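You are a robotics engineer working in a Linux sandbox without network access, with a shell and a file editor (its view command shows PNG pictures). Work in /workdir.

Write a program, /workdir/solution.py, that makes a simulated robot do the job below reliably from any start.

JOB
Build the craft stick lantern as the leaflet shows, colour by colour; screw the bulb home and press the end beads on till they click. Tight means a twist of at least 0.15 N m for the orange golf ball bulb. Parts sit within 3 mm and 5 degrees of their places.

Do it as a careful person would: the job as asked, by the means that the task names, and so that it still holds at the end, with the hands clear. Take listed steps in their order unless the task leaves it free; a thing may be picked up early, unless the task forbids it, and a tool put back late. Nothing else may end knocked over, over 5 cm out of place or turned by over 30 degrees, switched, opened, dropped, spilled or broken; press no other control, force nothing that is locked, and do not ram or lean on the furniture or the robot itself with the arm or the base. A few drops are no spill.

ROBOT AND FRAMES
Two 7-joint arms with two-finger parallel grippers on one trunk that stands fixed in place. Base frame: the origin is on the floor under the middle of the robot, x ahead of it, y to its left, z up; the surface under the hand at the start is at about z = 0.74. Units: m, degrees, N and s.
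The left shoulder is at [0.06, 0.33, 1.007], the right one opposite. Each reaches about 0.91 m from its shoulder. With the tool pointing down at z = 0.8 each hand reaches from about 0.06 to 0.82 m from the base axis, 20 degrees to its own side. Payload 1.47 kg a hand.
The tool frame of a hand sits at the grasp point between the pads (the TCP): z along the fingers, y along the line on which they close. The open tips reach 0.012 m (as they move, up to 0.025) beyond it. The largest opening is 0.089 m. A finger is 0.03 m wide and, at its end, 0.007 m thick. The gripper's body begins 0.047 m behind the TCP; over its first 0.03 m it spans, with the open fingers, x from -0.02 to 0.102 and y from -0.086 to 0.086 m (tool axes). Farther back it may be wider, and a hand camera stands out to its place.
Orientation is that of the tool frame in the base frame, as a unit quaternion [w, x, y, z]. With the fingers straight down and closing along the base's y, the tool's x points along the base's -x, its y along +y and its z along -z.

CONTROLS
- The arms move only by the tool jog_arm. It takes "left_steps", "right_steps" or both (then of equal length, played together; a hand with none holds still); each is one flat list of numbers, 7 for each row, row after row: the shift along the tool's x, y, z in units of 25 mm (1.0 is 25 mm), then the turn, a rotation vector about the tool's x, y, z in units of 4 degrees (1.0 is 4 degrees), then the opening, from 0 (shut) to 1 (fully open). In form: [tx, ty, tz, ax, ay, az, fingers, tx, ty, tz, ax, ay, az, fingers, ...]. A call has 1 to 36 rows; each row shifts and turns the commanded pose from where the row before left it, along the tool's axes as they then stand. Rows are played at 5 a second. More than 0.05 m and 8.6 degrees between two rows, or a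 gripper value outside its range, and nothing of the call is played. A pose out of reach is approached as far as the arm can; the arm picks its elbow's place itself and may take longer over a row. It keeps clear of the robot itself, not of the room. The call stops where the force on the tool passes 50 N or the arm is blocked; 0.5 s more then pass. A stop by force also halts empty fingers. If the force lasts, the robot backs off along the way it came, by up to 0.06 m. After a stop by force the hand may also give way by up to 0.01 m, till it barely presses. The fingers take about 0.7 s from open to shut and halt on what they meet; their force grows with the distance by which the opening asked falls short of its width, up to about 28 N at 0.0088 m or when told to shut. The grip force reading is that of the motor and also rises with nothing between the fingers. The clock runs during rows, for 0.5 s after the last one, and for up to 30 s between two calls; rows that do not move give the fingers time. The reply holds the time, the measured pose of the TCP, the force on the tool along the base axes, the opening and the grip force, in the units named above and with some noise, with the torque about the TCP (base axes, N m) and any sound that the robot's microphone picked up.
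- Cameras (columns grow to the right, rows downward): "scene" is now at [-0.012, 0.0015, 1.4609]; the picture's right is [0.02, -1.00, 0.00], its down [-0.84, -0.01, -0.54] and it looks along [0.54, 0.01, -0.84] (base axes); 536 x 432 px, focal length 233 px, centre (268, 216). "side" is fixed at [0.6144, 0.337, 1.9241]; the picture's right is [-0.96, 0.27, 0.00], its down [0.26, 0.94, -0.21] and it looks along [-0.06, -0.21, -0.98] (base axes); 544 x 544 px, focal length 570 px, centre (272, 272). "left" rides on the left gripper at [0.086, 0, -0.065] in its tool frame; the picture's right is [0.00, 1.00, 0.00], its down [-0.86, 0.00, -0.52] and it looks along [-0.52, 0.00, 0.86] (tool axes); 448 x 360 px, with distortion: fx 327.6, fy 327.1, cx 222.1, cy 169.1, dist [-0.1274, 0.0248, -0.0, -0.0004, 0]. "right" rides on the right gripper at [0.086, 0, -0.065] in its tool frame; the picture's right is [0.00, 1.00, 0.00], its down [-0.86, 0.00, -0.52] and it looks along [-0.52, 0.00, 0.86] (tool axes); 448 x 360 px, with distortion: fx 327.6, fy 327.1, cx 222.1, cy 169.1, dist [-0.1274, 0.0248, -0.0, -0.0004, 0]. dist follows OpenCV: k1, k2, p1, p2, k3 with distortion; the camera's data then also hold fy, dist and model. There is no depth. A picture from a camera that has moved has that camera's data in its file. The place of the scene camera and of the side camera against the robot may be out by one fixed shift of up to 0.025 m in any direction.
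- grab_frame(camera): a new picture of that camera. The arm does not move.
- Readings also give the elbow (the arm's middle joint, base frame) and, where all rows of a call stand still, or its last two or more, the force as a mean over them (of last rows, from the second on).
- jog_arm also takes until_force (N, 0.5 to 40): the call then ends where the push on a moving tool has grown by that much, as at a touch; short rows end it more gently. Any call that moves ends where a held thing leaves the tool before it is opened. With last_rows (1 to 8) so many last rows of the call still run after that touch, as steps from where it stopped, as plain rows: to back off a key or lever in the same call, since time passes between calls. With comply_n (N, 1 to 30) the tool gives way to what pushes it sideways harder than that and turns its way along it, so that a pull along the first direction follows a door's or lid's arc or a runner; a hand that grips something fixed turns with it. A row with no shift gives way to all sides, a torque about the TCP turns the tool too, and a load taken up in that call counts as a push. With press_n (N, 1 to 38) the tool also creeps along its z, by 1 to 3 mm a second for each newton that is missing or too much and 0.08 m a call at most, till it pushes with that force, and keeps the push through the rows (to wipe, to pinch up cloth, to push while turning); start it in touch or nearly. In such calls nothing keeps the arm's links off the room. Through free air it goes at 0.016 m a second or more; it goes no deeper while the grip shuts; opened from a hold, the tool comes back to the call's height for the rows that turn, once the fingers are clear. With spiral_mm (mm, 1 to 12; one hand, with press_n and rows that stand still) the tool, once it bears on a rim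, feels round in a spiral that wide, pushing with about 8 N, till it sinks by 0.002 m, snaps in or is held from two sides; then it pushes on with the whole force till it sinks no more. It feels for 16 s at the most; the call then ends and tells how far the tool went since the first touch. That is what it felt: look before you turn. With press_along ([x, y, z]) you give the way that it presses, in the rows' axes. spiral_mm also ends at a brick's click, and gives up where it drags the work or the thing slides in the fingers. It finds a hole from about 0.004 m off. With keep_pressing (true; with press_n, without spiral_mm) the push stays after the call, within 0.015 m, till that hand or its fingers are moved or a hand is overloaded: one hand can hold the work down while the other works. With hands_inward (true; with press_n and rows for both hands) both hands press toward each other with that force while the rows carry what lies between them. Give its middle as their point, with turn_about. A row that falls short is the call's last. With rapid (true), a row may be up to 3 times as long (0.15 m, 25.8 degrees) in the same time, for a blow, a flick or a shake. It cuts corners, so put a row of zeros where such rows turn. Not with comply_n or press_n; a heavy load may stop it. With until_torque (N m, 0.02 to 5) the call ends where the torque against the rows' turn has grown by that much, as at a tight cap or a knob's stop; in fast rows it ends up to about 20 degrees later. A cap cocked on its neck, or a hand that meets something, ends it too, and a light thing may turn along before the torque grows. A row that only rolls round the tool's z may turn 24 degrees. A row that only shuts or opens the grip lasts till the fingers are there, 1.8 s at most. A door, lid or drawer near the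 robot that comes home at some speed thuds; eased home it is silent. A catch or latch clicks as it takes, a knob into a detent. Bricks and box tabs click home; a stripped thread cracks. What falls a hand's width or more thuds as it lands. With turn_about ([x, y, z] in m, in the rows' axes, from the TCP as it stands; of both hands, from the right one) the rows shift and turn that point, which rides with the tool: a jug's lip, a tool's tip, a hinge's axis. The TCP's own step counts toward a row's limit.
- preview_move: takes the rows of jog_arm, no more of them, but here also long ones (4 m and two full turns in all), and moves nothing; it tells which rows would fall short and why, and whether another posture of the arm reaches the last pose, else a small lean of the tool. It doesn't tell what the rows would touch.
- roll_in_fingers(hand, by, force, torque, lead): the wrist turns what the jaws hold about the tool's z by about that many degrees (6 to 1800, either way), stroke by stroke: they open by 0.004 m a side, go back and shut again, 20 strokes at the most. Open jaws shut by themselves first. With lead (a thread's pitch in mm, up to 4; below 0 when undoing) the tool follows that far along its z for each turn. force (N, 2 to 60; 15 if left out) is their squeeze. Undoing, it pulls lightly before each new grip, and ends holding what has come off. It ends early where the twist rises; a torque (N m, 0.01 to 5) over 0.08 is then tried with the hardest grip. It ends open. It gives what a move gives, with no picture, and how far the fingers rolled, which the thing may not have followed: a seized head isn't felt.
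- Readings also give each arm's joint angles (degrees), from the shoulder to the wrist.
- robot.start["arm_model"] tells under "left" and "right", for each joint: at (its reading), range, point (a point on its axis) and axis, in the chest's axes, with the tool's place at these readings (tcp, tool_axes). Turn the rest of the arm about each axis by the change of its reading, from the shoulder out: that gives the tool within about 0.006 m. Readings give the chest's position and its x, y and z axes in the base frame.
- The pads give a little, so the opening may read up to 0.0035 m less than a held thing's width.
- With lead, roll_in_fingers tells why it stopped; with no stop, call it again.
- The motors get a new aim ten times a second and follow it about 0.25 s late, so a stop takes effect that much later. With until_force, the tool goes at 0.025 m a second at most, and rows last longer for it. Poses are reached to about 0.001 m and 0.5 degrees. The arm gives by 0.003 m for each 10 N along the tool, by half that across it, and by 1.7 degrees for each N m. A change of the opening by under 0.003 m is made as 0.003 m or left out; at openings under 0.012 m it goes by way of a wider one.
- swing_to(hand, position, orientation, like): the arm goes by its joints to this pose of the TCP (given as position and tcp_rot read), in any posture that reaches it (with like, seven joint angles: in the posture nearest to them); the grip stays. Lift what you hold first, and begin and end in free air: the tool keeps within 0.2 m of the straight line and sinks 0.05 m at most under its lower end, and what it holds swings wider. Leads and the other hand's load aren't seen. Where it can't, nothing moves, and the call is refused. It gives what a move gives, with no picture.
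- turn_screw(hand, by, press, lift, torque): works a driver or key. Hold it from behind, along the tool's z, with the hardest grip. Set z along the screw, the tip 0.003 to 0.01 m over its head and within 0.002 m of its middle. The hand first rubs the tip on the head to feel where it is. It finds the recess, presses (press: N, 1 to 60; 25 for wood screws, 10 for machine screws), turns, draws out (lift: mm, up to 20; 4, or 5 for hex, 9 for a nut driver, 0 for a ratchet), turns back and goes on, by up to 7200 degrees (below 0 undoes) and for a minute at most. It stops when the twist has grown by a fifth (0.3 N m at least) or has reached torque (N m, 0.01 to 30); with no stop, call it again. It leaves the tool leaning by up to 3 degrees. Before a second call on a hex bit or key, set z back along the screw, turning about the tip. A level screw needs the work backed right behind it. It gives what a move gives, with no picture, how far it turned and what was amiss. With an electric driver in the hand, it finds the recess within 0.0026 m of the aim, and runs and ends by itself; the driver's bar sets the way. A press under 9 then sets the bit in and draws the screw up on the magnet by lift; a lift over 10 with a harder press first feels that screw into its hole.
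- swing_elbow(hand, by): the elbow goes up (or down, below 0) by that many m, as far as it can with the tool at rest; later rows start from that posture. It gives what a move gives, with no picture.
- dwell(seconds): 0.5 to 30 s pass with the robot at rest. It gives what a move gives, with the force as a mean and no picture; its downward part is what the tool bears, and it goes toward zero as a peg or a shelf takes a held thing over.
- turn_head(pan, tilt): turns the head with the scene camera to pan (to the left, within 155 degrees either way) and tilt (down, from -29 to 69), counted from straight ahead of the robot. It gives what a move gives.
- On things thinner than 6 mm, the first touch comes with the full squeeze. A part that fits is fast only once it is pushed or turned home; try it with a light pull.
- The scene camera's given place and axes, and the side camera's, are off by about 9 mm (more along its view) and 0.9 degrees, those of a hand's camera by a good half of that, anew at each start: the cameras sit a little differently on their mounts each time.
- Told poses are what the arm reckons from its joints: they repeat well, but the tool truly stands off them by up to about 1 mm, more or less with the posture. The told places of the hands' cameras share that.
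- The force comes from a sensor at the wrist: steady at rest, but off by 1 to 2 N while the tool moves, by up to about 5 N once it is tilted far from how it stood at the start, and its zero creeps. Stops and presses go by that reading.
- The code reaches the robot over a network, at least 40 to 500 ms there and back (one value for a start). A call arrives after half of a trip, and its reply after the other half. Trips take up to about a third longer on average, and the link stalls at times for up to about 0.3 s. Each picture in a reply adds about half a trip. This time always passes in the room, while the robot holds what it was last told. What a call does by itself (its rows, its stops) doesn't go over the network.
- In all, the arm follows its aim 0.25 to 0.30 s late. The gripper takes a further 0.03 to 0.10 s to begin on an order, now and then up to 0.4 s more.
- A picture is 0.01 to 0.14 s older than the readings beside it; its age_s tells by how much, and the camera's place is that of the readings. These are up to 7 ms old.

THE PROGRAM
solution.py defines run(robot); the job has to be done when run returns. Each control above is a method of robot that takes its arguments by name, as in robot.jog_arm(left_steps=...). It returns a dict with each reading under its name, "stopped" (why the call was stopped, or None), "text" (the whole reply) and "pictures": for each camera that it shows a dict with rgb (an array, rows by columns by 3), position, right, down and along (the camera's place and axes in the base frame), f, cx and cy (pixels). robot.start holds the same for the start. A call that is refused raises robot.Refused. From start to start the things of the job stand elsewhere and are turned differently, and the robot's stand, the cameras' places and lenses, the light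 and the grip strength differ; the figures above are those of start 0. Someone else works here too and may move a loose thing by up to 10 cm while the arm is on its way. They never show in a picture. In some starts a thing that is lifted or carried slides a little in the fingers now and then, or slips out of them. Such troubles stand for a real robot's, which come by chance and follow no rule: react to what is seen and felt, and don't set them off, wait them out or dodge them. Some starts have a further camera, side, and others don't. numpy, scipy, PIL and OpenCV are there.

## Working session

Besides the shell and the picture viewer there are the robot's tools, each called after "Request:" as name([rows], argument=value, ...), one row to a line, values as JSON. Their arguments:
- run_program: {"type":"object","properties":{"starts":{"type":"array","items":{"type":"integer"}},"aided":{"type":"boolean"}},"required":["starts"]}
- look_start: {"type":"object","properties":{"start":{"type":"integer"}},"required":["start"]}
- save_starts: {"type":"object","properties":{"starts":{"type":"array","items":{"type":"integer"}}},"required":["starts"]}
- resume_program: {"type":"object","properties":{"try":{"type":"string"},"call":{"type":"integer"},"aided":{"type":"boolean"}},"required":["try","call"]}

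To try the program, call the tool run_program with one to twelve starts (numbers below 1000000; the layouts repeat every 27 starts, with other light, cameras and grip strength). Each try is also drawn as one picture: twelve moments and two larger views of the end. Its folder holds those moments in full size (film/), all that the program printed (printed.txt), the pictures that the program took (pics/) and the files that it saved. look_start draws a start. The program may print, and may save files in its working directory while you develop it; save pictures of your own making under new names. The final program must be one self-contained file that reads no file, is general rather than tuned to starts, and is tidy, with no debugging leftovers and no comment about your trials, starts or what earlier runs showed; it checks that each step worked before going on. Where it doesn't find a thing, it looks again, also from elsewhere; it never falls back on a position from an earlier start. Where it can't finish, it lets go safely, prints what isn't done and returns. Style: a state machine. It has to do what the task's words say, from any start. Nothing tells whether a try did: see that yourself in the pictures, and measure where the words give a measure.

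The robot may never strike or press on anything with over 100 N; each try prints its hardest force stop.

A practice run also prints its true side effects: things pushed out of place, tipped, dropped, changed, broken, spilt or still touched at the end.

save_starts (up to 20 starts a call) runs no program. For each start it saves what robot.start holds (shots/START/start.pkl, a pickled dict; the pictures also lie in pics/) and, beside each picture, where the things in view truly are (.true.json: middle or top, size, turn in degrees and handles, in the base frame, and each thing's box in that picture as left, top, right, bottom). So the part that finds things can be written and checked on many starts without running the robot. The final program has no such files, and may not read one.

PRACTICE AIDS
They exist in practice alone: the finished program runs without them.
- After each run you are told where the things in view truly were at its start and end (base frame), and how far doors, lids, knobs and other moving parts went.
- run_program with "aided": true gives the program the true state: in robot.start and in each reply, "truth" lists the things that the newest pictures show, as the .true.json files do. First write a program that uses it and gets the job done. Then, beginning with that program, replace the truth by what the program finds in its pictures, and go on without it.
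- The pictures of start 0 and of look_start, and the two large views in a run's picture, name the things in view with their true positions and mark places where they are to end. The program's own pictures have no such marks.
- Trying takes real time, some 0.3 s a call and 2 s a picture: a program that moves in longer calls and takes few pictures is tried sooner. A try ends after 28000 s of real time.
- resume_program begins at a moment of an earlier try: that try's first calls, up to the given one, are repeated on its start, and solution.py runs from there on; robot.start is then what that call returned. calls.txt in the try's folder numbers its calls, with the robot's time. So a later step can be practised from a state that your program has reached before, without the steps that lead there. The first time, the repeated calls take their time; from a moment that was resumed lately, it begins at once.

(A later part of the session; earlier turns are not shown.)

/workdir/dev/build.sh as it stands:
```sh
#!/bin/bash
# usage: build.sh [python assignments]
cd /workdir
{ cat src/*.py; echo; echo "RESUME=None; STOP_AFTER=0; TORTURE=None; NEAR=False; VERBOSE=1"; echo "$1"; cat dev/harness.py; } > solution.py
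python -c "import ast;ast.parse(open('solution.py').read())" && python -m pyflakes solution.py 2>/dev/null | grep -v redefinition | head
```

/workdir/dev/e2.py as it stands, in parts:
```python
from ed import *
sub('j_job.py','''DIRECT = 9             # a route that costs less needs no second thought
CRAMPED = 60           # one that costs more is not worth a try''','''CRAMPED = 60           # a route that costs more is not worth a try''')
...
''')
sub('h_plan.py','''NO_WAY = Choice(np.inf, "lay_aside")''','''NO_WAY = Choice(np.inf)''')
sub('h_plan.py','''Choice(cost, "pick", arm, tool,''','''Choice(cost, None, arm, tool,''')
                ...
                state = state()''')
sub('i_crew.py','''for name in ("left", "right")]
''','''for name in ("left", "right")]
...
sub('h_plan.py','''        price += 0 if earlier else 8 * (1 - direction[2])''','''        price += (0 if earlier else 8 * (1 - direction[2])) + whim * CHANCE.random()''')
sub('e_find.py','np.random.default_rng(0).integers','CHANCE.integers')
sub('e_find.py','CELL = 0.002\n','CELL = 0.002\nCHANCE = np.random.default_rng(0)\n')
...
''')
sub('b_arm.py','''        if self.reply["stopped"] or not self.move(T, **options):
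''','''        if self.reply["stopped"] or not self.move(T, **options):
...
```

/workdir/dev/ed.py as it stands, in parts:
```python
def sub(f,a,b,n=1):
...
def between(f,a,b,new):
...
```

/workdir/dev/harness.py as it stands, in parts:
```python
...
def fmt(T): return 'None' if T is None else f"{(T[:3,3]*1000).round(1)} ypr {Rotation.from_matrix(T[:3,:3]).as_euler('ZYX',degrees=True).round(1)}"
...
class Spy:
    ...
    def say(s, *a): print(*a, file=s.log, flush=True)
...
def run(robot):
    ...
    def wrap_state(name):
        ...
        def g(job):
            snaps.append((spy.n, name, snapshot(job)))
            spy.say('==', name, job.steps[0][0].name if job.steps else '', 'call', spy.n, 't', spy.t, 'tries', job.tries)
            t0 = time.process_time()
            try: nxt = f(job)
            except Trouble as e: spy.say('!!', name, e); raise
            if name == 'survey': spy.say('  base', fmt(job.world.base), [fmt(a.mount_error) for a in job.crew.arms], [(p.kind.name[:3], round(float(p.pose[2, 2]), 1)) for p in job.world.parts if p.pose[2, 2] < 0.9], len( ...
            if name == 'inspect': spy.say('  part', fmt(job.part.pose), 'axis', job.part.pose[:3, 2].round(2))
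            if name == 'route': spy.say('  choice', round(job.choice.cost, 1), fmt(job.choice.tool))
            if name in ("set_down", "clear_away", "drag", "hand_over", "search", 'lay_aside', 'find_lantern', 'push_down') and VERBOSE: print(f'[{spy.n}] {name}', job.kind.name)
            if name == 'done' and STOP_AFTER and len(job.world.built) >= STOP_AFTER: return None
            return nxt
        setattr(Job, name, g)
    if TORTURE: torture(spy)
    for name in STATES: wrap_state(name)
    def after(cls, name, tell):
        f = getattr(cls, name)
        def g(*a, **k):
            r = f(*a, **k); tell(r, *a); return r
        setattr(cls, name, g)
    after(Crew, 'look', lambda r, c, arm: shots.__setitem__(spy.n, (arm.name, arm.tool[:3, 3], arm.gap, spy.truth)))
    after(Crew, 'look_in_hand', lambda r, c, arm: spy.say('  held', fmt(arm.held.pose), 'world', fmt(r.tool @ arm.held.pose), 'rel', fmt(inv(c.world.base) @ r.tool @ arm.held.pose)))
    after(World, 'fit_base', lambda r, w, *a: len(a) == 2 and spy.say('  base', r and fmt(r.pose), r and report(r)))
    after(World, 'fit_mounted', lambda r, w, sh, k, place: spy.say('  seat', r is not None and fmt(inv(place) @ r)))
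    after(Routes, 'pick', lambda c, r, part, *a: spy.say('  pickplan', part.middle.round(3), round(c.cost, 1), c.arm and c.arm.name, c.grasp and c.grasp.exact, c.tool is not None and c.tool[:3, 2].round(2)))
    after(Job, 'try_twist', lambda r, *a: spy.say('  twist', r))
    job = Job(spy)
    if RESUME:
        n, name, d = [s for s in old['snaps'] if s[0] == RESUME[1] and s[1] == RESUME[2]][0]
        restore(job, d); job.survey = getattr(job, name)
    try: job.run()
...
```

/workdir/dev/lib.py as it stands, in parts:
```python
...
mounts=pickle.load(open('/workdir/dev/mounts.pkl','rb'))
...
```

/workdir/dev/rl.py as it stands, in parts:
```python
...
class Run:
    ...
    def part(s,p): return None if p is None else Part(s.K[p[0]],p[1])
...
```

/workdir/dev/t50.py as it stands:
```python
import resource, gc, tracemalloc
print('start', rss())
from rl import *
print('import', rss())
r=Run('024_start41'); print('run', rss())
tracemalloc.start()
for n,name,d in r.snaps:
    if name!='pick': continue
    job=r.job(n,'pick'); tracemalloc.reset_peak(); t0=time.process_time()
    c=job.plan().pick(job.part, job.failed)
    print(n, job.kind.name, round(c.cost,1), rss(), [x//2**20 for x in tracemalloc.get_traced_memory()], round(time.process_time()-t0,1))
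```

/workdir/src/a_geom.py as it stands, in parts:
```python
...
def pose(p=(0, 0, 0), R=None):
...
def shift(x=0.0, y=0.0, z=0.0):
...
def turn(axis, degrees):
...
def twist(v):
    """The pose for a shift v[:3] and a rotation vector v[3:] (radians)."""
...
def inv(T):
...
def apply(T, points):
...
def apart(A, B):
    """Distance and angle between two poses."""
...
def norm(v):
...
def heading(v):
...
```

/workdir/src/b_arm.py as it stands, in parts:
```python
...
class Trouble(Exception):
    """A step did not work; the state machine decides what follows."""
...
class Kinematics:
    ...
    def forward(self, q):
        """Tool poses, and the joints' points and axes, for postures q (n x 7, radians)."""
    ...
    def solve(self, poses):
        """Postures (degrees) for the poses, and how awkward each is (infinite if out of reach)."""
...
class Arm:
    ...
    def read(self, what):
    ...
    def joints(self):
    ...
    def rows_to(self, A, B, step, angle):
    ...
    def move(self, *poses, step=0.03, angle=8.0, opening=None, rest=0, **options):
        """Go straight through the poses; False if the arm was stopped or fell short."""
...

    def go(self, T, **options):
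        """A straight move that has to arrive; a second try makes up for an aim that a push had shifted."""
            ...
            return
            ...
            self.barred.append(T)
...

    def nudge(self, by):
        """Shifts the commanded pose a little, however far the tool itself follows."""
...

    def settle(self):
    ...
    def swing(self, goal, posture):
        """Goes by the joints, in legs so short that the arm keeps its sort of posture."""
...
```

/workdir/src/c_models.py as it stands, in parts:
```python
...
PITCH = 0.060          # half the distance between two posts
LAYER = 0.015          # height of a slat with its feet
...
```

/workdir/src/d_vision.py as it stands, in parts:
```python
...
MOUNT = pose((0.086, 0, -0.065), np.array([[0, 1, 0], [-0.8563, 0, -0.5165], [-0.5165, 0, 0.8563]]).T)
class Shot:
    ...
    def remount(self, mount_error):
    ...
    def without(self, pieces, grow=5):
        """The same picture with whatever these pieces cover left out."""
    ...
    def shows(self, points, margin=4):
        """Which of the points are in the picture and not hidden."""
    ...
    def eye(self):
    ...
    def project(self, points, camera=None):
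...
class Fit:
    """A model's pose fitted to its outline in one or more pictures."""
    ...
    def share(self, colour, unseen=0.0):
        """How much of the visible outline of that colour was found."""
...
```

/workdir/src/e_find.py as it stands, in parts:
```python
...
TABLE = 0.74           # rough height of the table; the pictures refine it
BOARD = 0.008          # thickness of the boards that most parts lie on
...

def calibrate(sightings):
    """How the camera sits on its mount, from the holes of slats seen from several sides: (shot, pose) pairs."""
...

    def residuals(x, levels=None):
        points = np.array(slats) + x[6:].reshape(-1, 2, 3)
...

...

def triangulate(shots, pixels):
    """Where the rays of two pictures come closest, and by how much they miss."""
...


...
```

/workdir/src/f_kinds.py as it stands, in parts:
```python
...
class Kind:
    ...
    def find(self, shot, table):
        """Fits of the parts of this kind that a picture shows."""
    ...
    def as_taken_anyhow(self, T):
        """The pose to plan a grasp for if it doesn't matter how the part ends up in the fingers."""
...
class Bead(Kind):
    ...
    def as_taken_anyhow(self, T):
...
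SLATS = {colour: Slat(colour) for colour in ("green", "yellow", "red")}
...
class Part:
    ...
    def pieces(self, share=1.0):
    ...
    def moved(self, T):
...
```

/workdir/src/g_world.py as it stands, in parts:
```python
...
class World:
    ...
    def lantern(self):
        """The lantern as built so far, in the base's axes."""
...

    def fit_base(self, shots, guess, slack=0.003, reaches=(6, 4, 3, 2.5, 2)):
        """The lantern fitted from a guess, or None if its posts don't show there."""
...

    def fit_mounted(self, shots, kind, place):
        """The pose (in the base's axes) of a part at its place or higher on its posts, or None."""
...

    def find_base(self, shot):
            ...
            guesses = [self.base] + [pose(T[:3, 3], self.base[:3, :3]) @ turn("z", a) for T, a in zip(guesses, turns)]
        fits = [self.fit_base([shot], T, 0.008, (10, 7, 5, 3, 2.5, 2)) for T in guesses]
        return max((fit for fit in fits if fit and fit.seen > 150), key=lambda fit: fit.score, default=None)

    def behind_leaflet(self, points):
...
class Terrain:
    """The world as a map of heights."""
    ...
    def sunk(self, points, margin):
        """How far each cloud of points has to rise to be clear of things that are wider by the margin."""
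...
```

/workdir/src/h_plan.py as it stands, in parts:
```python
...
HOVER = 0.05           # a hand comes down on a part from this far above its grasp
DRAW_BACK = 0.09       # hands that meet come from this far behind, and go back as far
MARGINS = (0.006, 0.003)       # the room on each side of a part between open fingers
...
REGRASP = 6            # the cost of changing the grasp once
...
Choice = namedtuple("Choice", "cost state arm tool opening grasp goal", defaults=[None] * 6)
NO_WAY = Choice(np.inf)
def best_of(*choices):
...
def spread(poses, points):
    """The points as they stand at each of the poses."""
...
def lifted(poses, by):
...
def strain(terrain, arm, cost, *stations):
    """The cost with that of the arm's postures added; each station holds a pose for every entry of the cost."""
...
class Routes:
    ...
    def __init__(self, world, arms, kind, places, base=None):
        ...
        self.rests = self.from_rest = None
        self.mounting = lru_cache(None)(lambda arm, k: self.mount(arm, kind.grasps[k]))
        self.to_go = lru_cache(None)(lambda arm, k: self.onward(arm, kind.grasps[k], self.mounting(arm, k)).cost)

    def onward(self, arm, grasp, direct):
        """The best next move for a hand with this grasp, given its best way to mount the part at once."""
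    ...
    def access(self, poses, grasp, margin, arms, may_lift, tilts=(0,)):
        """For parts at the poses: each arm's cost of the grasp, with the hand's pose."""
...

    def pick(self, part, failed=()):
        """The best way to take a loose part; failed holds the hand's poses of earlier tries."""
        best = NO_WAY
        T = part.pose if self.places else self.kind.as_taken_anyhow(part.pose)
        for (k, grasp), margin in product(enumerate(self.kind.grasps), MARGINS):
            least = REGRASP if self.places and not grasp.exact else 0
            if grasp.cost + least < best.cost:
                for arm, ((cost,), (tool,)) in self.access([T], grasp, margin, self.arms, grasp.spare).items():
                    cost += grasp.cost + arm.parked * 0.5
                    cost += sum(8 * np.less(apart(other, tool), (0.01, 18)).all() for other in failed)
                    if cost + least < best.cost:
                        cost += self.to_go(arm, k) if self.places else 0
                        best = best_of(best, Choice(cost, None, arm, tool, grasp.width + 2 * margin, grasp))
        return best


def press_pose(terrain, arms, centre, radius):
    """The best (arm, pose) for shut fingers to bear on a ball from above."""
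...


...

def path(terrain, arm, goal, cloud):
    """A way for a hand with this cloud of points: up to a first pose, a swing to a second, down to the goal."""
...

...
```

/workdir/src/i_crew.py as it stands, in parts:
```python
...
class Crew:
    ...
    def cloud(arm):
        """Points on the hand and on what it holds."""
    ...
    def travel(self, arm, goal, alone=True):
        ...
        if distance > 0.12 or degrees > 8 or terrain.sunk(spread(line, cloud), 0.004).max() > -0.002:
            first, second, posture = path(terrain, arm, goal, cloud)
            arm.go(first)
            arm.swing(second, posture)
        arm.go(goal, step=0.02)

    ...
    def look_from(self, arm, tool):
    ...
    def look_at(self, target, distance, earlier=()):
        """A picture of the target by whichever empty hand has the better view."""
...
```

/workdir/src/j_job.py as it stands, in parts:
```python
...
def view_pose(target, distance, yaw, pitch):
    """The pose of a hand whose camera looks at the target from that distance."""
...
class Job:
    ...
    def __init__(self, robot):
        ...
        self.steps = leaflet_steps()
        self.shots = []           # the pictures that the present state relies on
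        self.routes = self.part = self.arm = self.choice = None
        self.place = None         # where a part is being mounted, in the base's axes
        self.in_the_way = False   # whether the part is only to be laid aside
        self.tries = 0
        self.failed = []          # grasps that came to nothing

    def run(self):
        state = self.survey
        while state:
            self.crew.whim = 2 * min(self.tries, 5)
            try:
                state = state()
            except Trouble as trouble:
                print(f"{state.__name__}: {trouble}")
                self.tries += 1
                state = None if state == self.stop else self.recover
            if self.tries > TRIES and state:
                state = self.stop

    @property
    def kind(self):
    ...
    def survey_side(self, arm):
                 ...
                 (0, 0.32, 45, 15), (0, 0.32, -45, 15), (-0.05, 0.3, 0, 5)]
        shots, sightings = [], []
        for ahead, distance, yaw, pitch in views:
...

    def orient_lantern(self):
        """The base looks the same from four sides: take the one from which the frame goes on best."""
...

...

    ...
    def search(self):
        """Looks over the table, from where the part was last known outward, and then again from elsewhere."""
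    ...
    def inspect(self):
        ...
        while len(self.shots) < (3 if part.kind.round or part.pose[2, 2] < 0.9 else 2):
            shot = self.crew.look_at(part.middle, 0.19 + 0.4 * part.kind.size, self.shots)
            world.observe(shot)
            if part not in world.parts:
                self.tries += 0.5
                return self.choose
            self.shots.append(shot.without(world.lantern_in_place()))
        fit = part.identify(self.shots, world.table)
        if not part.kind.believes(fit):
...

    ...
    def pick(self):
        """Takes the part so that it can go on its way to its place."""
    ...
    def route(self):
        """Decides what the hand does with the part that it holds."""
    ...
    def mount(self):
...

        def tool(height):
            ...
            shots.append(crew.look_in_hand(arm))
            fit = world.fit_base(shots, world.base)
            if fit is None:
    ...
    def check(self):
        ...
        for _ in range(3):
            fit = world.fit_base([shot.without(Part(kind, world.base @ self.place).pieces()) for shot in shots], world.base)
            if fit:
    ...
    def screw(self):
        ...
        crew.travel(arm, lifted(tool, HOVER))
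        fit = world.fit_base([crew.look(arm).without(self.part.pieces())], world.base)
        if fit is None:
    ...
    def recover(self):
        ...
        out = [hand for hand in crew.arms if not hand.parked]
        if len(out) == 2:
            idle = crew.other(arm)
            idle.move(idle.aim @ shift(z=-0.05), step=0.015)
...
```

```bash
cd /workdir/dev && cat > t60.py <<'EOF'
from rl import *
def ba(sightings, slack, rot=1e-6):
    ends = np.array([(-PITCH, 0, LAYER), (PITCH, 0, LAYER)])
    slats, seen = [], []; shots=list(dict.fromkeys(s for s,_ in sightings))
    for shot, T in sightings:
        holes = apply(T, ends); pixels = shot.project(holes)
        if T[2, 2] < 0.9 or not shot.shows(holes, 8).all(): continue
        same = [k for k, slat in enumerate(slats) if norm((slat - holes).mean(0)[:2]) < 0.02]
        if not same: slats.append(holes)
        k = same[0] if same else len(slats) - 1
        seen.append((shot, k, pixels if np.dot(slats[k][1] - slats[k][0], T[:3, 0]) > 0 else pixels[::-1]))
    m=6+6*len(shots)
    def residuals(x,levels=None):
        points = np.array(slats) + x[m:].reshape(-1, 2, 3); error = MOUNT @ twist(x[:6]); off=x[6:m].reshape(-1,6)
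        cams={s:s.tool@twist(o)@error for s,o in zip(shots,off)}
        out=[(shot.project(points[k], cams[shot]) - pixels).ravel() for shot,k,pixels in seen]
        lengths = (norm(points[:, 0] - points[:, 1]) - 2 * PITCH) / 0.0005
        heights = [] if levels is None else (points[..., 2] - levels).ravel() / 0.001
        return np.concatenate(out + [lengths, heights, x[:3] / 0.04, x[3:6] / 0.06, off[:,:3].ravel()/slack, off[:,3:].ravel()/rot, x[m:] / 0.2])
    x=least_squares(residuals, np.zeros(m + 6 * len(slats)), x_scale=1e-3, loss="soft_l1",f_scale=0.3).x
    tops = np.array(slats)[..., 2] + x[m:].reshape(-1, 2, 3)[..., 2]
    levels = TABLE + LAYER + BOARD * (tops > np.median(tops) - BOARD / 2)
    for loss in ("soft_l1", "cauchy"):
        r = least_squares(residuals, x, x_scale=1e-3, loss=loss, f_scale=0.3, args=(levels,)); x=r.x
    off=x[6:m].reshape(-1,6)
    return f"{fmt(twist(x[:6]))} rms {np.sqrt(np.mean(r.fun[:4*len(seen)]**2)):.2f} off {(norm(off[:,:3])*1000).round(1)} rot {np.degrees(norm(off[:,3:])).round(2)}"
for name,arm in zip(sys.argv[1::2],sys.argv[2::2]):
    r=Run(name); end=[s[0] for s in r.snaps if s[1]=='choose'][0]
    ns=[n for n in sorted(r.shots) if n<=end]
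    k=[n for n in ns if r.shots[n][0]==arm]; k=k[-4:] if arm=='left' else k[1:5]; sight=[]
    for n in k:
        sh=r.shot(n); sight+=[(sh,f.pose) for kind in SLATS.values() for f in kind.find(sh,0.74) if f.share('hole')>0.6]
    print(name,arm)
    for slack,rot in ((1e-6,1e-6),(0.004,1e-6),(0.01,1e-6),(0.004,0.015)): print('   ',ba(sight,slack,rot))
EOF
python t60.py 024_start41 left 024_start42 left 024_start42 right 024_start49 left 020_start8 left 024_start37 left
```

```text
024_start41 left
    [-0.1 -1.6  0.7] ypr [-1.46  0.3  -0.31] rms 0.27 off [0. 0. 0. 0.] rot [0. 0. 0. 0.]
    [-0.2 -0.5 -0.2] ypr [-0.33  0.34 -0.12] rms 0.14 off [0.8 1.2 0.2 0.5] rot [0. 0. 0. 0.]
    [-0.2 -0.5 -0.2] ypr [-0.28  0.34 -0.12] rms 0.14 off [0.9 1.2 0.3 0.5] rot [0. 0. 0. 0.]
    [ 2.  -0.1 -0.6] ypr [ 0.17 -0.04 -0.05] rms 0.09 off [0.3 0.6 0.4 0.4] rot [0.14 0.24 0.19 0.08]
024_start42 left
    [-3.3  2.4  9.7] ypr [ 0.77  0.54 -0.47] rms 0.24 off [0. 0. 0. 0.] rot [0. 0. 0. 0.]
    [-1.8  3.8  8.9] ypr [ 0.4   0.27 -0.22] rms 0.11 off [1.2 0.6 0.1 0.2] rot [0. 0. 0. 0.]
    [-1.7  3.8  8.8] ypr [ 0.39  0.26 -0.21] rms 0.11 off [1.1 0.7 0.2 0.4] rot [0. 0. 0. 0.]
    [-1.9  3.8  8.8] ypr [ 0.38  0.28 -0.22] rms 0.11 off [0.6 0.4 0.1 0.2] rot [0.1  0.06 0.03 0.01]
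024_start42 right
    [ 3.5  0.4 -0.2] ypr [ 0.74 -0.11 -0.05] rms 0.17 off [0. 0. 0. 0.] rot [0. 0. 0. 0.]
    [ 3.6  1.1 -0.3] ypr [ 0.44 -0.13  0.08] rms 0.14 off [0.4 0.3 0.2 0.1] rot [0. 0. 0. 0.]
    [ 3.6  1.2 -0.3] ypr [ 0.4  -0.13  0.1 ] rms 0.14 off [0.5 0.3 0.3 0.1] rot [0. 0. 0. 0.]
    [ 3.4  1.1 -0.3] ypr [ 0.34 -0.09  0.09] rms 0.14 off [0.3 0.1 0.2 0.2] rot [0.03 0.05 0.06 0.04]
024_start49 left
    [-2.9 -4.  10.9] ypr [ 0.52 -0.31 -0.  ] rms 0.20 off [0. 0. 0. 0.] rot [0. 0. 0. 0.]
    [-3.5 -3.4 10.7] ypr [-0.27 -0.23  0.08] rms 0.12 off [0.9 0.8 0.3 0.3] rot [0. 0. 0. 0.]
    [-3.5 -3.4 10.6] ypr [-0.3  -0.22  0.08] rms 0.12 off [0.9 0.8 0.4 0.5] rot [0. 0. 0. 0.]
    [-3.8 -3.3 10.7] ypr [-0.37 -0.17  0.11] rms 0.12 off [0.8 0.5 0.4 0.3] rot [0.07 0.1  0.08 0.05]
020_start8 left
    [-0.  -2.3  0.3] ypr [-0.21  0.22 -0.25] rms 0.24 off [0. 0. 0. 0.] rot [0. 0. 0. 0.]
    [ 1.3 -2.1 -0.4] ypr [-0.2  -0.   -0.23] rms 0.17 off [0.7 0.5 0.4 0.3] rot [0. 0. 0. 0.]
    [ 1.3 -2.1 -0.5] ypr [-0.2  -0.01 -0.23] rms 0.17 off [0.8 0.5 0.4 0.3] rot [0. 0. 0. 0.]
    [ 2.9 -2.2 -0.4] ypr [ 0.23 -0.23 -0.26] rms 0.13 off [0.7 0.2 0.6 0.5] rot [0.09 0.13 0.24 0.1 ]
024_start37 left
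    [ 5.5 -1.2  0.2] ypr [-0.69  0.05 -0.19] rms 0.15 off [0. 0. 0. 0.] rot [0. 0. 0. 0.]
    [ 5.9 -1.5  0.5] ypr [-0.21 -0.   -0.24] rms 0.11 off [0.5 0.5 0.4 0.2] rot [0. 0. 0. 0.]
    [ 5.8 -1.5  0.4] ypr [-0.19 -0.   -0.24] rms 0.11 off [0.6 0.5 0.5 0.2] rot [0. 0. 0. 0.]
    [ 7.2 -1.2  0.6] ypr [ 0.19 -0.24 -0.17] rms 0.09 off [0.4 0.4 0.2 0.4] rot [0.07 0.13 0.13 0.22]
```

```bash
cd /workdir/dev && cat > t61.py <<'EOF'
import re,glob,sys,numpy as np
for f in sorted(glob.glob('/workdir/runs/%s_start*/trace.txt'%sys.argv[1])):
    L=open(f).read().split('\n'); kind=None
    for i,l in enumerate(L):
        if l.startswith('== '): kind=' '.join(l.split()[1:4]).replace(' call','')
        if 'left the tool' in l or 'not in the fingers' in l:
            p=re.search(r' p(\[[^\]]*\])',l); print(f.split('/')[3][1:],l.split()[0],l.split()[1],kind,p and p.group(1),'thud' if 'thud' in l else '')
EOF
python t61.py '0[12][0-9]'
```

```text
20_start12 467 jog_a pick green slat [0.5417, 0.2649, 0.8203] 
20_start12 !! pick pick green slat None 
20_start12 526 swing mount yellow slat [0.5361, 0.0708, 0.8815] 
20_start12 !! mount mount yellow slat None 
20_start12 594 swing hand_over yellow slat [0.5047, 0.1346, 0.8793] 
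20_start12 !! hand_over hand_over yellow slat None 
20_start14 457 jog_a pick yellow slat [0.776, 0.3608, 0.8251] 
20_start14 !! pick pick yellow slat None 
20_start2 642 swing mount red slat [0.6022, 0.0895, 0.9119] thud
20_start2 !! mount mount red slat None 
20_start23 644 jog_a pick bead [0.7472, -0.3342, 0.8266] 
20_start23 !! pick pick bead None 
20_start6 235 jog_a pick yellow slat [0.4998, 0.3586, 0.8267] 
20_start6 !! pick pick yellow slat None 
24_start42 608 swing mount bead [0.6729, -0.1896, 0.9312] thud
24_start42 !! mount mount bead None 
24_start44 227 jog_a pick yellow slat [0.7153, 0.4204, 0.8261] 
24_start44 !! pick pick yellow slat None 
24_start46 120 jog_a pick green slat [0.5293, 0.1943, 0.8215] 
24_start46 !! pick pick green slat None 
```

```bash
cd /workdir/dev && python - <<'EOF'
from ed import *
# A. no reference cycles, direct ways first
sub('h_plan.py','''        self.mounting = lru_cache(None)(lambda arm, k: self.mount(arm, kind.grasps[k]))
        self.to_go = lru_cache(None)(lambda arm, k: self.onward(arm, kind.grasps[k], self.mounting(arm, k)).cost)
''','''        self.mounts, self.onwards = {}, {}

    def mounting(self, arm, k):
        """The best way to mount the part at once from its k-th grasp."""
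        if (arm, k) not in self.mounts:
            self.mounts[arm, k] = self.mount(arm, self.kind.grasps[k])
        return self.mounts[arm, k]

    def going_on(self, arm, k):
        """The best next move from its k-th grasp."""
        if (arm, k) not in self.onwards:
            self.onwards[arm, k] = self.onward(arm, self.kind.grasps[k], self.mounting(arm, k))
        return self.onwards[arm, k]
''')
between('h_plan.py','    def pick(self, part, failed=()):','def press_pose','''    def pick(self, part, failed=()):
        """The best way to take a loose part; failed holds the hand's poses of earlier tries."""
        best = NO_WAY
        T = part.pose if self.places else self.kind.as_taken_anyhow(part.pose)
        rounds = [(0, self.mounting), (REGRASP, self.going_on)] if self.places else [(0, lambda arm, k: Choice(0))]
        for (least, further), (k, grasp), margin in product(rounds, enumerate(self.kind.grasps), MARGINS):
            if grasp.cost + least < best.cost and (grasp.exact or further != self.mounting):
                for arm, ((cost,), (tool,)) in self.access([T], grasp, margin, self.arms, grasp.spare).items():
                    cost += grasp.cost + arm.parked * 0.5
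                    cost += sum(8 * np.less(apart(other, tool), (0.01, 18)).all() for other in failed)
                    if cost + least < best.cost:
                        cost += further(arm, k).cost
                        best = best_of(best, Choice(cost, None, arm, tool, grasp.width + 2 * margin, grasp))
        return best


''')
# B. calibration
between('e_find.py','    def residuals(x, levels=None):','def triangulate','''    shots = list(dict.fromkeys(shot for shot, _, _ in seen))

    def unknowns(x):
        """The mount's error, how far each posture of the arm stands off its reading, and the holes' errors."""
        return x[:6], x[6:6 + 3 * len(shots)].reshape(-1, 3), x[6 + 3 * len(shots):].reshape(-1, 2, 3)

    def residuals(x, levels=None):
        mount, offs, errors = unknowns(x)
        points = slats + errors
        cameras = {shot: pose(off) @ shot.tool @ MOUNT @ twist(mount) for shot, off in zip(shots, offs)}
        misses = [(shot.project(points[k], cameras[shot]) - pixels).ravel() for shot, k, pixels in seen]
        lengths = (norm(points[:, 0] - points[:, 1]) - 2 * PITCH) / 0.0005
        heights = [] if levels is None else (points[..., 2] - levels).ravel() / 0.001
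        priors = [mount[:3] / 0.04, mount[3:] / 0.04, offs.ravel() / 0.004, errors.ravel() / 0.2]
        return np.concatenate(misses + [lengths, heights] + priors)

    x = least_squares(residuals, np.zeros(6 + 3 * len(shots) + 6 * len(slats)), x_scale=1e-3, loss="soft_l1").x
    tops = (slats + unknowns(x)[2])[..., 2]
    levels = TABLE + LAYER + BOARD * (tops > np.median(tops) - BOARD / 2)
    for loss in ("soft_l1", "cauchy"):
        x = least_squares(residuals, x, x_scale=1e-3, loss=loss, f_scale=0.3, args=(levels,)).x
    return twist(x[:6]) if np.median(np.abs(residuals(x)[:4 * len(seen)])) < 0.5 else None


''')
sub('e_find.py','''        return None

    shots = list''','''        return None
    shots = list''')
between('j_job.py','        shots, sightings = [], []','    def orient_lantern','''        shots = []
        for ahead, distance, yaw, pitch in views:
            tool = view_pose(target + (ahead, 0, 0), distance, yaw, pitch)
            if np.isfinite(arm.kin.solve([tool])[1][0]):
                shots.append(self.crew.look_from(arm, tool))
                if len(shots) >= 4 and self.calibrate(arm, shots) and self.calibrate(arm, shots):
                    return shots
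        raise Trouble(f"too few slats show to calibrate the {arm.name} camera")

    def calibrate(self, arm, shots):
        """Improves what is known of the camera's mount; False if the pictures don't tell enough."""
        error = mount_error([(shot, fit.pose) for shot, kind in product(shots, SLATS.values())
                             for fit in kind.find(shot, self.world.table) if fit.share("hole") > 0.6])
        if error is None:
            return False
        arm.mount_error = error
        for shot in shots:
            shot.remount(error)
        return True

''')
sub('e_find.py','def calibrate(sightings):','def solve_mount(sightings):')
sub('j_job.py','error = mount_error([','error = solve_mount([')
# C. base fits
between('g_world.py','    def fit_base(','    def fit_mounted','''    def best_base(self, shots, guesses, slack, reaches):
        """The lantern fitted from the best of the guesses, or None if it shows at none."""
        model, slack = self.lantern(), (slack, slack, 0.001, 0.1, 0.1, 600 * slack)
        levels = [pose((*T[:2, 3], self.table)) @ turn("z", heading(T[:3, 0])) for T in guesses]
        fits = [Fit(shots, model, T, slack, reaches) for T in levels]
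        fits = [fit for fit in fits if fit.support > (0.45 if fit.share("post", 1) > 0.5 else 0.7)]
        return max(fits, key=lambda fit: fit.score, default=None)

    def fit_base(self, shots):
        """The lantern fitted about where it was, or None."""
        nudges = [T for side in (1, -1) for T in (shift(0.004 * side), shift(0, 0.004 * side), turn("z", 2.5 * side))]
        for guesses in ([self.base], [self.base] + [self.base @ nudge for nudge in nudges]):
            fit = self.best_base(shots, guesses, 0.003, (6, 4, 3, 2.5, 2))
            if fit and fit.support > 0.7:
                break
        return fit

''')
sub('g_world.py','''        fits = [self.fit_base([shot], T, 0.008, (10, 7, 5, 3, 2.5, 2)) for T in guesses]
        return max((fit for fit in fits if fit and fit.seen > 150), key=lambda fit: fit.score, default=None)
''','''        fits = [self.best_base([shot], [T], 0.008, (10, 7, 5, 3, 2.5, 2)) for T in guesses]
        return max((fit for fit in fits if fit and fit.seen > 150), key=lambda fit: fit.score, default=None)
''')
sub('j_job.py','world.fit_base(shots, world.base)','world.fit_base(shots)')
sub('j_job.py','for shot in shots], world.base)','for shot in shots])')
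sub('j_job.py','self.part.pieces())], world.base)','self.part.pieces())])')
sub('/workdir/dev/harness.py',"len(a) == 2 and spy.say('  base'","spy.say('  base'")
EOF
python t50.py | tail -22; python - <<'EOF'
from rl import *
for name in ['024_start42','024_start41','024_start44','024_start49','024_start45']:
    r=Run(name)
    for i,(n,st,d) in enumerate(r.snaps):
        if st!='find_lantern': continue
        prev=r.snaps[i-1]; job=r.job(n,'find_lantern'); w=job.world
        ns=[k for k in sorted(r.shots) if prev[0]<k<=n]
        shots=[r.shot(k) for k in ns]
        if job.arm.held: shots=[s.without(job.arm.held.moved(s.tool).pieces()) for s in shots]
        t=time.time(); f=w.fit_base(shots)
        print(name,n,f and (round(f.support,2),round(f.share('post'),2),fmt(inv(w.base)@f.pose)),round(time.time()-t,1))
    end=[s[0] for s in r.snaps if s[1]=='choose'][0]; ns=[n for n in sorted(r.shots) if n<=end]
    job=r.job(end,'choose')
    for arm in job.crew.arms:
        k=[n for n in ns if r.shots[n][0]==arm.name]; k=k[-4:] if arm.name=='left' else k[1:5]
        shots=[r.shot(n,np.eye(4)) for n in k]; t=time.time()
        for _ in range(2): print('   ',arm.name,job.calibrate(arm,shots),fmt(arm.mount_error),round(time.time()-t,1))
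EOF
```

```text
import (103, 106)
run (162, 161)
60 bulb 0.9 (210, 229) [31, 58] 0.9
110 green slat 1.2 (216, 236) [31, 59] 1.1
158 green slat 1.9 (221, 241) [31, 59] 0.7
194 yellow slat 0.8 (212, 241) [31, 59] 0.7
229 yellow slat 1.0 (232, 241) [31, 59] 0.6
267 red slat 0.5 (231, 241) [31, 59] 0.6
306 red slat 0.6 (232, 241) [31, 59] 0.5
341 green slat 0.2 (227, 241) [31, 59] 0.5
379 green slat 0.9 (219, 241) [31, 59] 0.7
415 yellow slat 2.8 (212, 241) [31, 59] 0.7
452 yellow slat 2.7 (232, 241) [31, 59] 0.5
487 red slat 0.8 (231, 241) [31, 59] 0.6
548 red slat 0.2 (232, 241) [31, 59] 0.5
584 handle frame 12.5 (214, 241) [31, 69] 5.9
610 handle frame 0.0 (219, 241) [31, 59] 0.4
651 bead 0.1 (234, 241) [31, 59] 0.5
700 bead 0.5 (213, 241) [31, 59] 0.7
756 bead 1.5 (220, 241) [31, 59] 2.9
821 bead 2.2 (235, 241) [31, 59] 3.6
851 bead 0.5 (215, 241) [31, 59] 0.9
024_start42 769 (0.82, 0.47, '[-0.5 -0.6  0.7] ypr [-0.02  0.03  0.04]') 0.1
024_start42 778 (0.82, 0.41, '[ 0.2 -0.8  0.9] ypr [0.35 0.02 0.07]') 0.1
024_start42 786 (0.83, 0.39, '[-0.4 -0.4  0.6] ypr [0.46 0.02 0.06]') 0.1
024_start42 794 (0.82, 0.44, '[ 0.5 -0.8  0.9] ypr [0.35 0.02 0.05]') 0.1
    left True [-2.   4.4  8. ] ypr [ 0.33  0.3  -0.12] 6.4
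    left True [-1.8  3.9  8.7] ypr [ 0.37  0.27 -0.2 ] 12.3
    right True [ 3.5  1.1 -0.3] ypr [ 0.33 -0.1   0.08] 5.0
    right True [ 3.5  1.  -0.3] ypr [ 0.34 -0.1   0.07] 9.9
024_start41 127 (0.97, 0.96, '[ 0.7 -0.3  0.2] ypr [-3.21 -0.05 -0.11]') 0.2
024_start41 505 (0.85, 0.95, '[-1.7  3.   2.5] ypr [-1.83  0.1   0.02]') 0.5
024_start41 513 (0.86, 0.95, '[0.4 2.  0.7] ypr [-1.56  0.01  0.02]') 0.5
024_start41 521 (0.86, 0.94, '[0.5 1.9 0.9] ypr [-1.54  0.02  0.02]') 0.5
024_start41 772 (0.89, 0.5, '[-0.   0.3 -0. ] ypr [-0.06 -0.01  0.03]') 0.1
    left True [-0.1 -0.5 -0.3] ypr [-0.28  0.32 -0.11] 5.9
    left True [-0.1 -0.4 -0.3] ypr [-0.27  0.32 -0.11] 12.1
    right True [-1.3  0.5  3.4] ypr [-0.02  0.03  0.34] 4.7
    right True [-1.4  0.2  3.8] ypr [-0.04  0.04  0.29] 9.4
024_start44 754 (0.8, 0.48, '[ 0.1  0.1 -0.2] ypr [0.26 0.05 0.03]') 0.2
024_start44 822 (0.76, 0.43, '[ 0.1  0.  -0. ] ypr [0.01 0.   0.  ]') 0.1
    left True [-5.7 -1.8 -6. ] ypr [-0.18  0.1  -0.15] 5.7
    left True [-5.6 -1.1 -7.1] ypr [-0.11  0.07 -0.03] 11.4
    right True [ 2.8  4.8 12.4] ypr [ 0.09 -0.01  0.17] 5.2
    right True [ 2.7  3.9 13.5] ypr [0.11 0.01 0.02] 10.1
024_start49 820 (0.83, 0.5, '[0.  0.1 0.4] ypr [ 0.1  -0.    0.02]') 0.1
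    left True [-3.4 -3.   9.8] ypr [-0.15 -0.27  0.16] 6.5
    left True [-3.5 -3.5 10.7] ypr [-0.24 -0.22  0.07] 12.1
    right True [-2.4  3.5 -6.5] ypr [-0.2  -0.05  0.47] 4.7
    right True [-2.4  4.  -7.1] ypr [-0.15 -0.06  0.55] 9.5
024_start45 129 (0.97, 0.97, '[ 0.4 -0.5  0.4] ypr [-3.26 -0.02  0.  ]') 0.2
    left True [ 7.7  1.5 -0.5] ypr [-0.45 -0.51  0.26] 6.3
    left True [ 9.2  1.9 -0.3] ypr [-0.07 -0.77  0.32] 12.2
    right True [ 3.3 -1.3  5.8] ypr [ 0.29 -0.66  0.02] 5.1
    right True [ 3.1 -1.6  6.2] ypr [ 0.29 -0.64 -0.02] 10.1
```

```bash
cd /workdir/dev && python - <<'EOF'
from ed import *
sub('h_plan.py','''def path(terrain, arm, goal, cloud):''','''def low_path(terrain, arm, goal, cloud):
    """Poses that carry a part to the goal no higher over things than need be; none if the arm can't go that way."""
    now, then = arm.kin.solve([arm.aim, goal])[0]
    count = 3 + int(max(apart(arm.aim, goal)[0] / 0.012, np.abs(then - now).max() / 6))
    tools = arm.kin.forward(np.radians(np.linspace(now, then, count)))[0]
    tools[[0, -1]] = arm.aim, goal
    need = tools[:, 2, 3] + terrain.sunk(spread(tools, cloud), 0.025) + CARRY
    need[[0, -1]] = np.maximum(need[[0, -1]], tools[[0, -1], 2, 3])
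    steps = 0.024 * np.abs(np.subtract.outer(range(count), range(count)))
    tools[:, 2, 3] = np.max(need - steps, 1)
    smooth = np.abs(np.diff([arm.joints, *arm.kin.solve(tools)[0]], axis=0)).max() < 30
    return list(tools) if smooth and np.isfinite(strain(terrain, arm, np.zeros(count), tools)).all() else []


def path(terrain, arm, goal, cloud):''')
sub('h_plan.py','''DRAW_BACK =''','''CARRY = 0.03           # a part is carried this far over things, and slowly, so that it has not far to fall
DRAW_BACK =''')
sub('i_crew.py','''            first, second, posture = path(terrain, arm, goal, cloud)
            arm.go(first)
            arm.swing(second, posture)
''','''            if arm.held and (way := low_path(terrain, arm, goal, cloud)):
                return arm.go(*way, goal, step=0.016)
            first, second, posture = path(terrain, arm, goal, cloud)
            arm.go(first)
            arm.swing(second, posture)
''')
between('b_arm.py','    def go(self, T, **options):','    def nudge','''    def go(self, *poses, **options):
        """A move that has to arrive; a second try makes up for an aim that a push had shifted."""
        T = poses[-1]
        if np.all(np.less(apart(self.aim, T), (1e-5, 1e-3))) or self.move(*poses, **options):
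            return
        if self.reply["stopped"] or apart(self.aim, T)[0] > 0.05 or not self.move(T, **options):
            self.barred.append(T)
            raise Trouble(f"the {self.name} hand did not get through: {self.reply['stopped'] or 'out of reach'}")

''')
sub('j_job.py','''            shot = self.crew.look_at(part.middle, 0.19 + 0.4 * part.kind.size, self.shots)
''','''            try:
                shot = self.crew.look_at(part.middle, 0.19 + 0.4 * part.kind.size, self.shots)
            except OutOfReach:
                world.parts.remove(part)
                self.tries += 3
                raise
''')
sub('j_job.py','''        if len(out) == 2:
            idle''','''        for hand in out:
            hand.settle()
        if len(out) == 2:
            idle''')
EOF
cat > t62.py <<'EOF'
from rl import *
import lib
for name in sys.argv[1:]:
    r=Run(name); out=[]
    for i,(n,st,d) in enumerate(r.snaps[:-1]):
        if st!='route': continue
        job=r.job(n,'route'); nxt=job.route().__name__; arm=job.arm; w=job.world; c=job.choice; t=Terrain(w); cloud=job.crew.cloud(arm)
        if nxt=='mount':
            kind=arm.held.kind; entry=kind.mouth-c.goal[2,3]
            g=pose(w.base[:3,:3]@(c.goal[:3,3]*(-1,-1,0)))@lifted(w.base@c.goal@inv(arm.held.pose),entry+0.025)
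            g=lifted(g,max(0,t.sunk(apply(g,cloud),0.025)+0.02))
        elif nxt=='set_down': g=lifted(c.tool,0.04)
        elif nxt=='hand_over': g=c.goal@inv(arm.held.pose)
        else: continue
        way=low_path(t,arm,g,cloud)
        if way:
            P=[arm.aim]+way+[g]; rows=sum(len(arm.rows_to(a,b,0.016,8)) for a,b in zip(P,P[1:]))
            out.append(f'{nxt[0]}{arm.held.kind.name[:2]}:{rows}')
            if n<200 and name==sys.argv[1]: print(np.array([T[2,3] for T in P]).round(3))
        else: out.append(f'{nxt[0]}{arm.held.kind.name[:2]}:NONE')
    print(name,' '.join(out))
EOF
python t62.py 024_start41 024_start49 020_start23
```

```text
[0.855 0.855 0.848 0.848 0.848 0.848 0.848 0.848 0.848 0.848 0.848 0.848 0.848 0.848 0.848 0.848 0.848 0.848 0.848 0.848 0.844 0.833 0.833 0.857 0.881 0.896 0.917 0.941
 0.946 0.97  0.97  0.97  0.97  0.97  0.97  0.946 0.931 0.907 0.905 0.9  ]
[0.822 0.822 0.805 0.818 0.818 0.819 0.819 0.819 0.819 0.819 0.82  0.82  0.827 0.851 0.875 0.875 0.893 0.914 0.938 0.938 0.938 0.938 0.938 0.943 0.942 0.942 0.941 0.927
 0.927 0.937 0.937]
[1.3   1.3   1.276 1.252 1.228 1.204 1.18  1.156 1.132 1.108 1.084 1.06  1.036 1.012 0.988 0.964 0.944 0.944 0.944 0.944 0.943 0.952 0.952 0.951 0.952 0.952 0.951 0.951
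 0.95  0.95  0.949 0.948 0.94  0.941 0.926 0.926 0.926 0.939 0.939]
[0.825 0.825 0.822 0.822 0.822 0.822 0.822 0.822 0.822 0.822 0.822 0.822 0.822 0.823 0.847 0.871 0.895 0.919 0.943 0.943 0.943 0.943 0.943 0.943 0.943 0.943 0.943 0.943
 0.943 0.924 0.938 0.938]
024_start41 mbu:49 mgr:38 mgr:53 mgr:38 mye:29 mye:39 mre:42 mre:41 mgr:37 mgr:36 mye:NONE mye:35 mre:41 mre:83 mre:83 mre:83 mre:39 sha:29 mha:36 mbe:NONE mbe:47 mbe:38 mbe:83 sbe:34 mbe:27
024_start49 mbu:50 mgr:42 mgr:38 mye:29 mye:37 mre:39 mre:40 mgr:39 mgr:37 mye:42 mye:39 mre:37 mre:40 sha:60 mha:43 mbe:51 mbe:43 mbe:47 mbe:36 mbe:75
020_start23 mbu:53 mgr:37 mgr:39 mye:41 mye:43 mre:41 mre:44 mgr:42 mgr:40 mye:31 mye:37 mre:46 mre:40 mha:31 mbe:44 mbe:48 mbe:47 sbe:61 mbe:42
```

```bash
cd /workdir/dev && cat > t63.py <<'EOF'
from rl import *
import lib
for name in sys.argv[1:]:
    r=Run(name); out=[]
    for i,(n,st,d) in enumerate(r.snaps[:-1]):
        if st!='route': continue
        job=r.job(n,'route'); nxt=job.route().__name__; arm=job.arm; w=job.world; c=job.choice; t=Terrain(w); cloud=job.crew.cloud(arm)
        if nxt=='mount':
            kind=arm.held.kind; entry=kind.mouth-c.goal[2,3]
            g=pose(w.base[:3,:3]@(c.goal[:3,3]*(-1,-1,0)))@lifted(w.base@c.goal@inv(arm.held.pose),entry+0.025)
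            g=lifted(g,max(0,t.sunk(apply(g,cloud),0.025)+0.02))
            if not np.isfinite(arm.kin.solve([g])[1][0]): g=lifted(w.base@c.goal@inv(arm.held.pose),entry+0.014)
        elif nxt=='set_down': g=lifted(c.tool,0.04)
        elif nxt=='hand_over': g=c.goal@inv(arm.held.pose)
        else: continue
        keep={}
        o=lib.strain
        def spy(t,a,c,tools): keep['t']=tools; return o(t,a,c,tools)
        lib.strain=spy; way=low_path(t,arm,g,cloud); lib.strain=o
        if not way:
            print(name,n,nxt,arm.held.kind.name,arm.name,arm.joints.round(),arm.kin.solve([arm.aim,g])[0].round().tolist(),arm.aim[:3,3].round(2),g[:3,3].round(2))
            if keep:
                T=keep['t']; bad=~np.isfinite(o(t,arm,np.zeros(len(T)),T)); q,c=arm.kin.solve(T[bad]); print('   bad',np.flatnonzero(bad),len(T),T[bad][0,:3,3].round(2),q[0].round(),c[0])
EOF
python t63.py 024_start41 024_start37 024_start40 024_start42 024_start44 024_start45 020_start26 020_start12 020_start3
```

```text
024_start41 428 mount yellow slat right [  6.  54.   7.  62.  16.  63. -91.] [[7.0, 54.0, 5.0, 61.0, 17.0, 64.0, -91.0], [54.0, 48.0, -4.0, 53.0, -15.0, 76.0, 82.0]] [ 0.73 -0.14  0.83] [0.54 0.17 0.94]
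   bad [31 32 33] 34 [0.56 0.16 0.93] [ 51.  49.  -4.  54. -13.  75.  71.] 0.037576482763066035
020_start12 145 mount bulb right [ 77.  35.  -3.  97. -38.  65. -53.] [[80.0, 35.0, -7.0, 97.0, -35.0, 64.0, -54.0], [9.0, 26.0, 3.0, 97.0, 27.0, 87.0, -142.0]] [0.32 0.16 0.82] [ 0.49 -0.13  0.9 ]
   bad [0 1 2] 31 [0.32 0.16 0.82] [ 80.  35.  -7.  97. -35.  64. -54.] 0.18555271811815036
020_start12 203 mount green slat right [  2. -51.  -4. 129.  -2.  47.  -1.] [[-2.0, -51.0, -1.0, 129.0, 3.0, 47.0, -5.0], [27.0, 1.0, -0.0, 120.0, -1.0, 58.0, 5.0]] [ 0.43 -0.35  1.3 ] [ 0.48 -0.12  0.94]
   bad [11 12 13 14 15 16 17 18] 38 [ 0.49 -0.29  1.04] [  7. -34.  -1. 153.   3.  23.  -3.] inf
020_start12 434 mount green slat left [65. 55. -0. 60. -9. 57. 23.] [[66.0, 55.0, -2.0, 60.0, -7.0, 57.0, 21.0], [45.0, 22.0, 1.0, 95.0, 3.0, 54.0, -24.0]] [ 0.39 -0.31  0.82] [ 0.48 -0.11  0.94]
   bad [ 5  6  7  8  9 10 11 12 13] 23 [ 0.43 -0.27  0.88] [61. 46. -1. 67. -4. 59. 11.] 0.003543157873286752
020_start3 158 mount green slat left [ 64.  59.   2.  53.  -4.  64. -67.] [[65.0, 59.0, -1.0, 53.0, -2.0, 64.0, -68.0], [37.0, 29.0, -0.0, 82.0, -1.0, 69.0, -50.0]] [ 0.37 -0.32  0.82] [ 0.55 -0.03  0.94]
   bad [14 15 16 17] 32 [ 0.48 -0.2   0.91] [ 53.  44.  -0.  63.  -1.  71. -60.] 0.00035239921139136496
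```

```bash
cd /workdir && dev/build.sh "VERBOSE=1" && cp -r src bak/src_025
```

```text
(no output)
```

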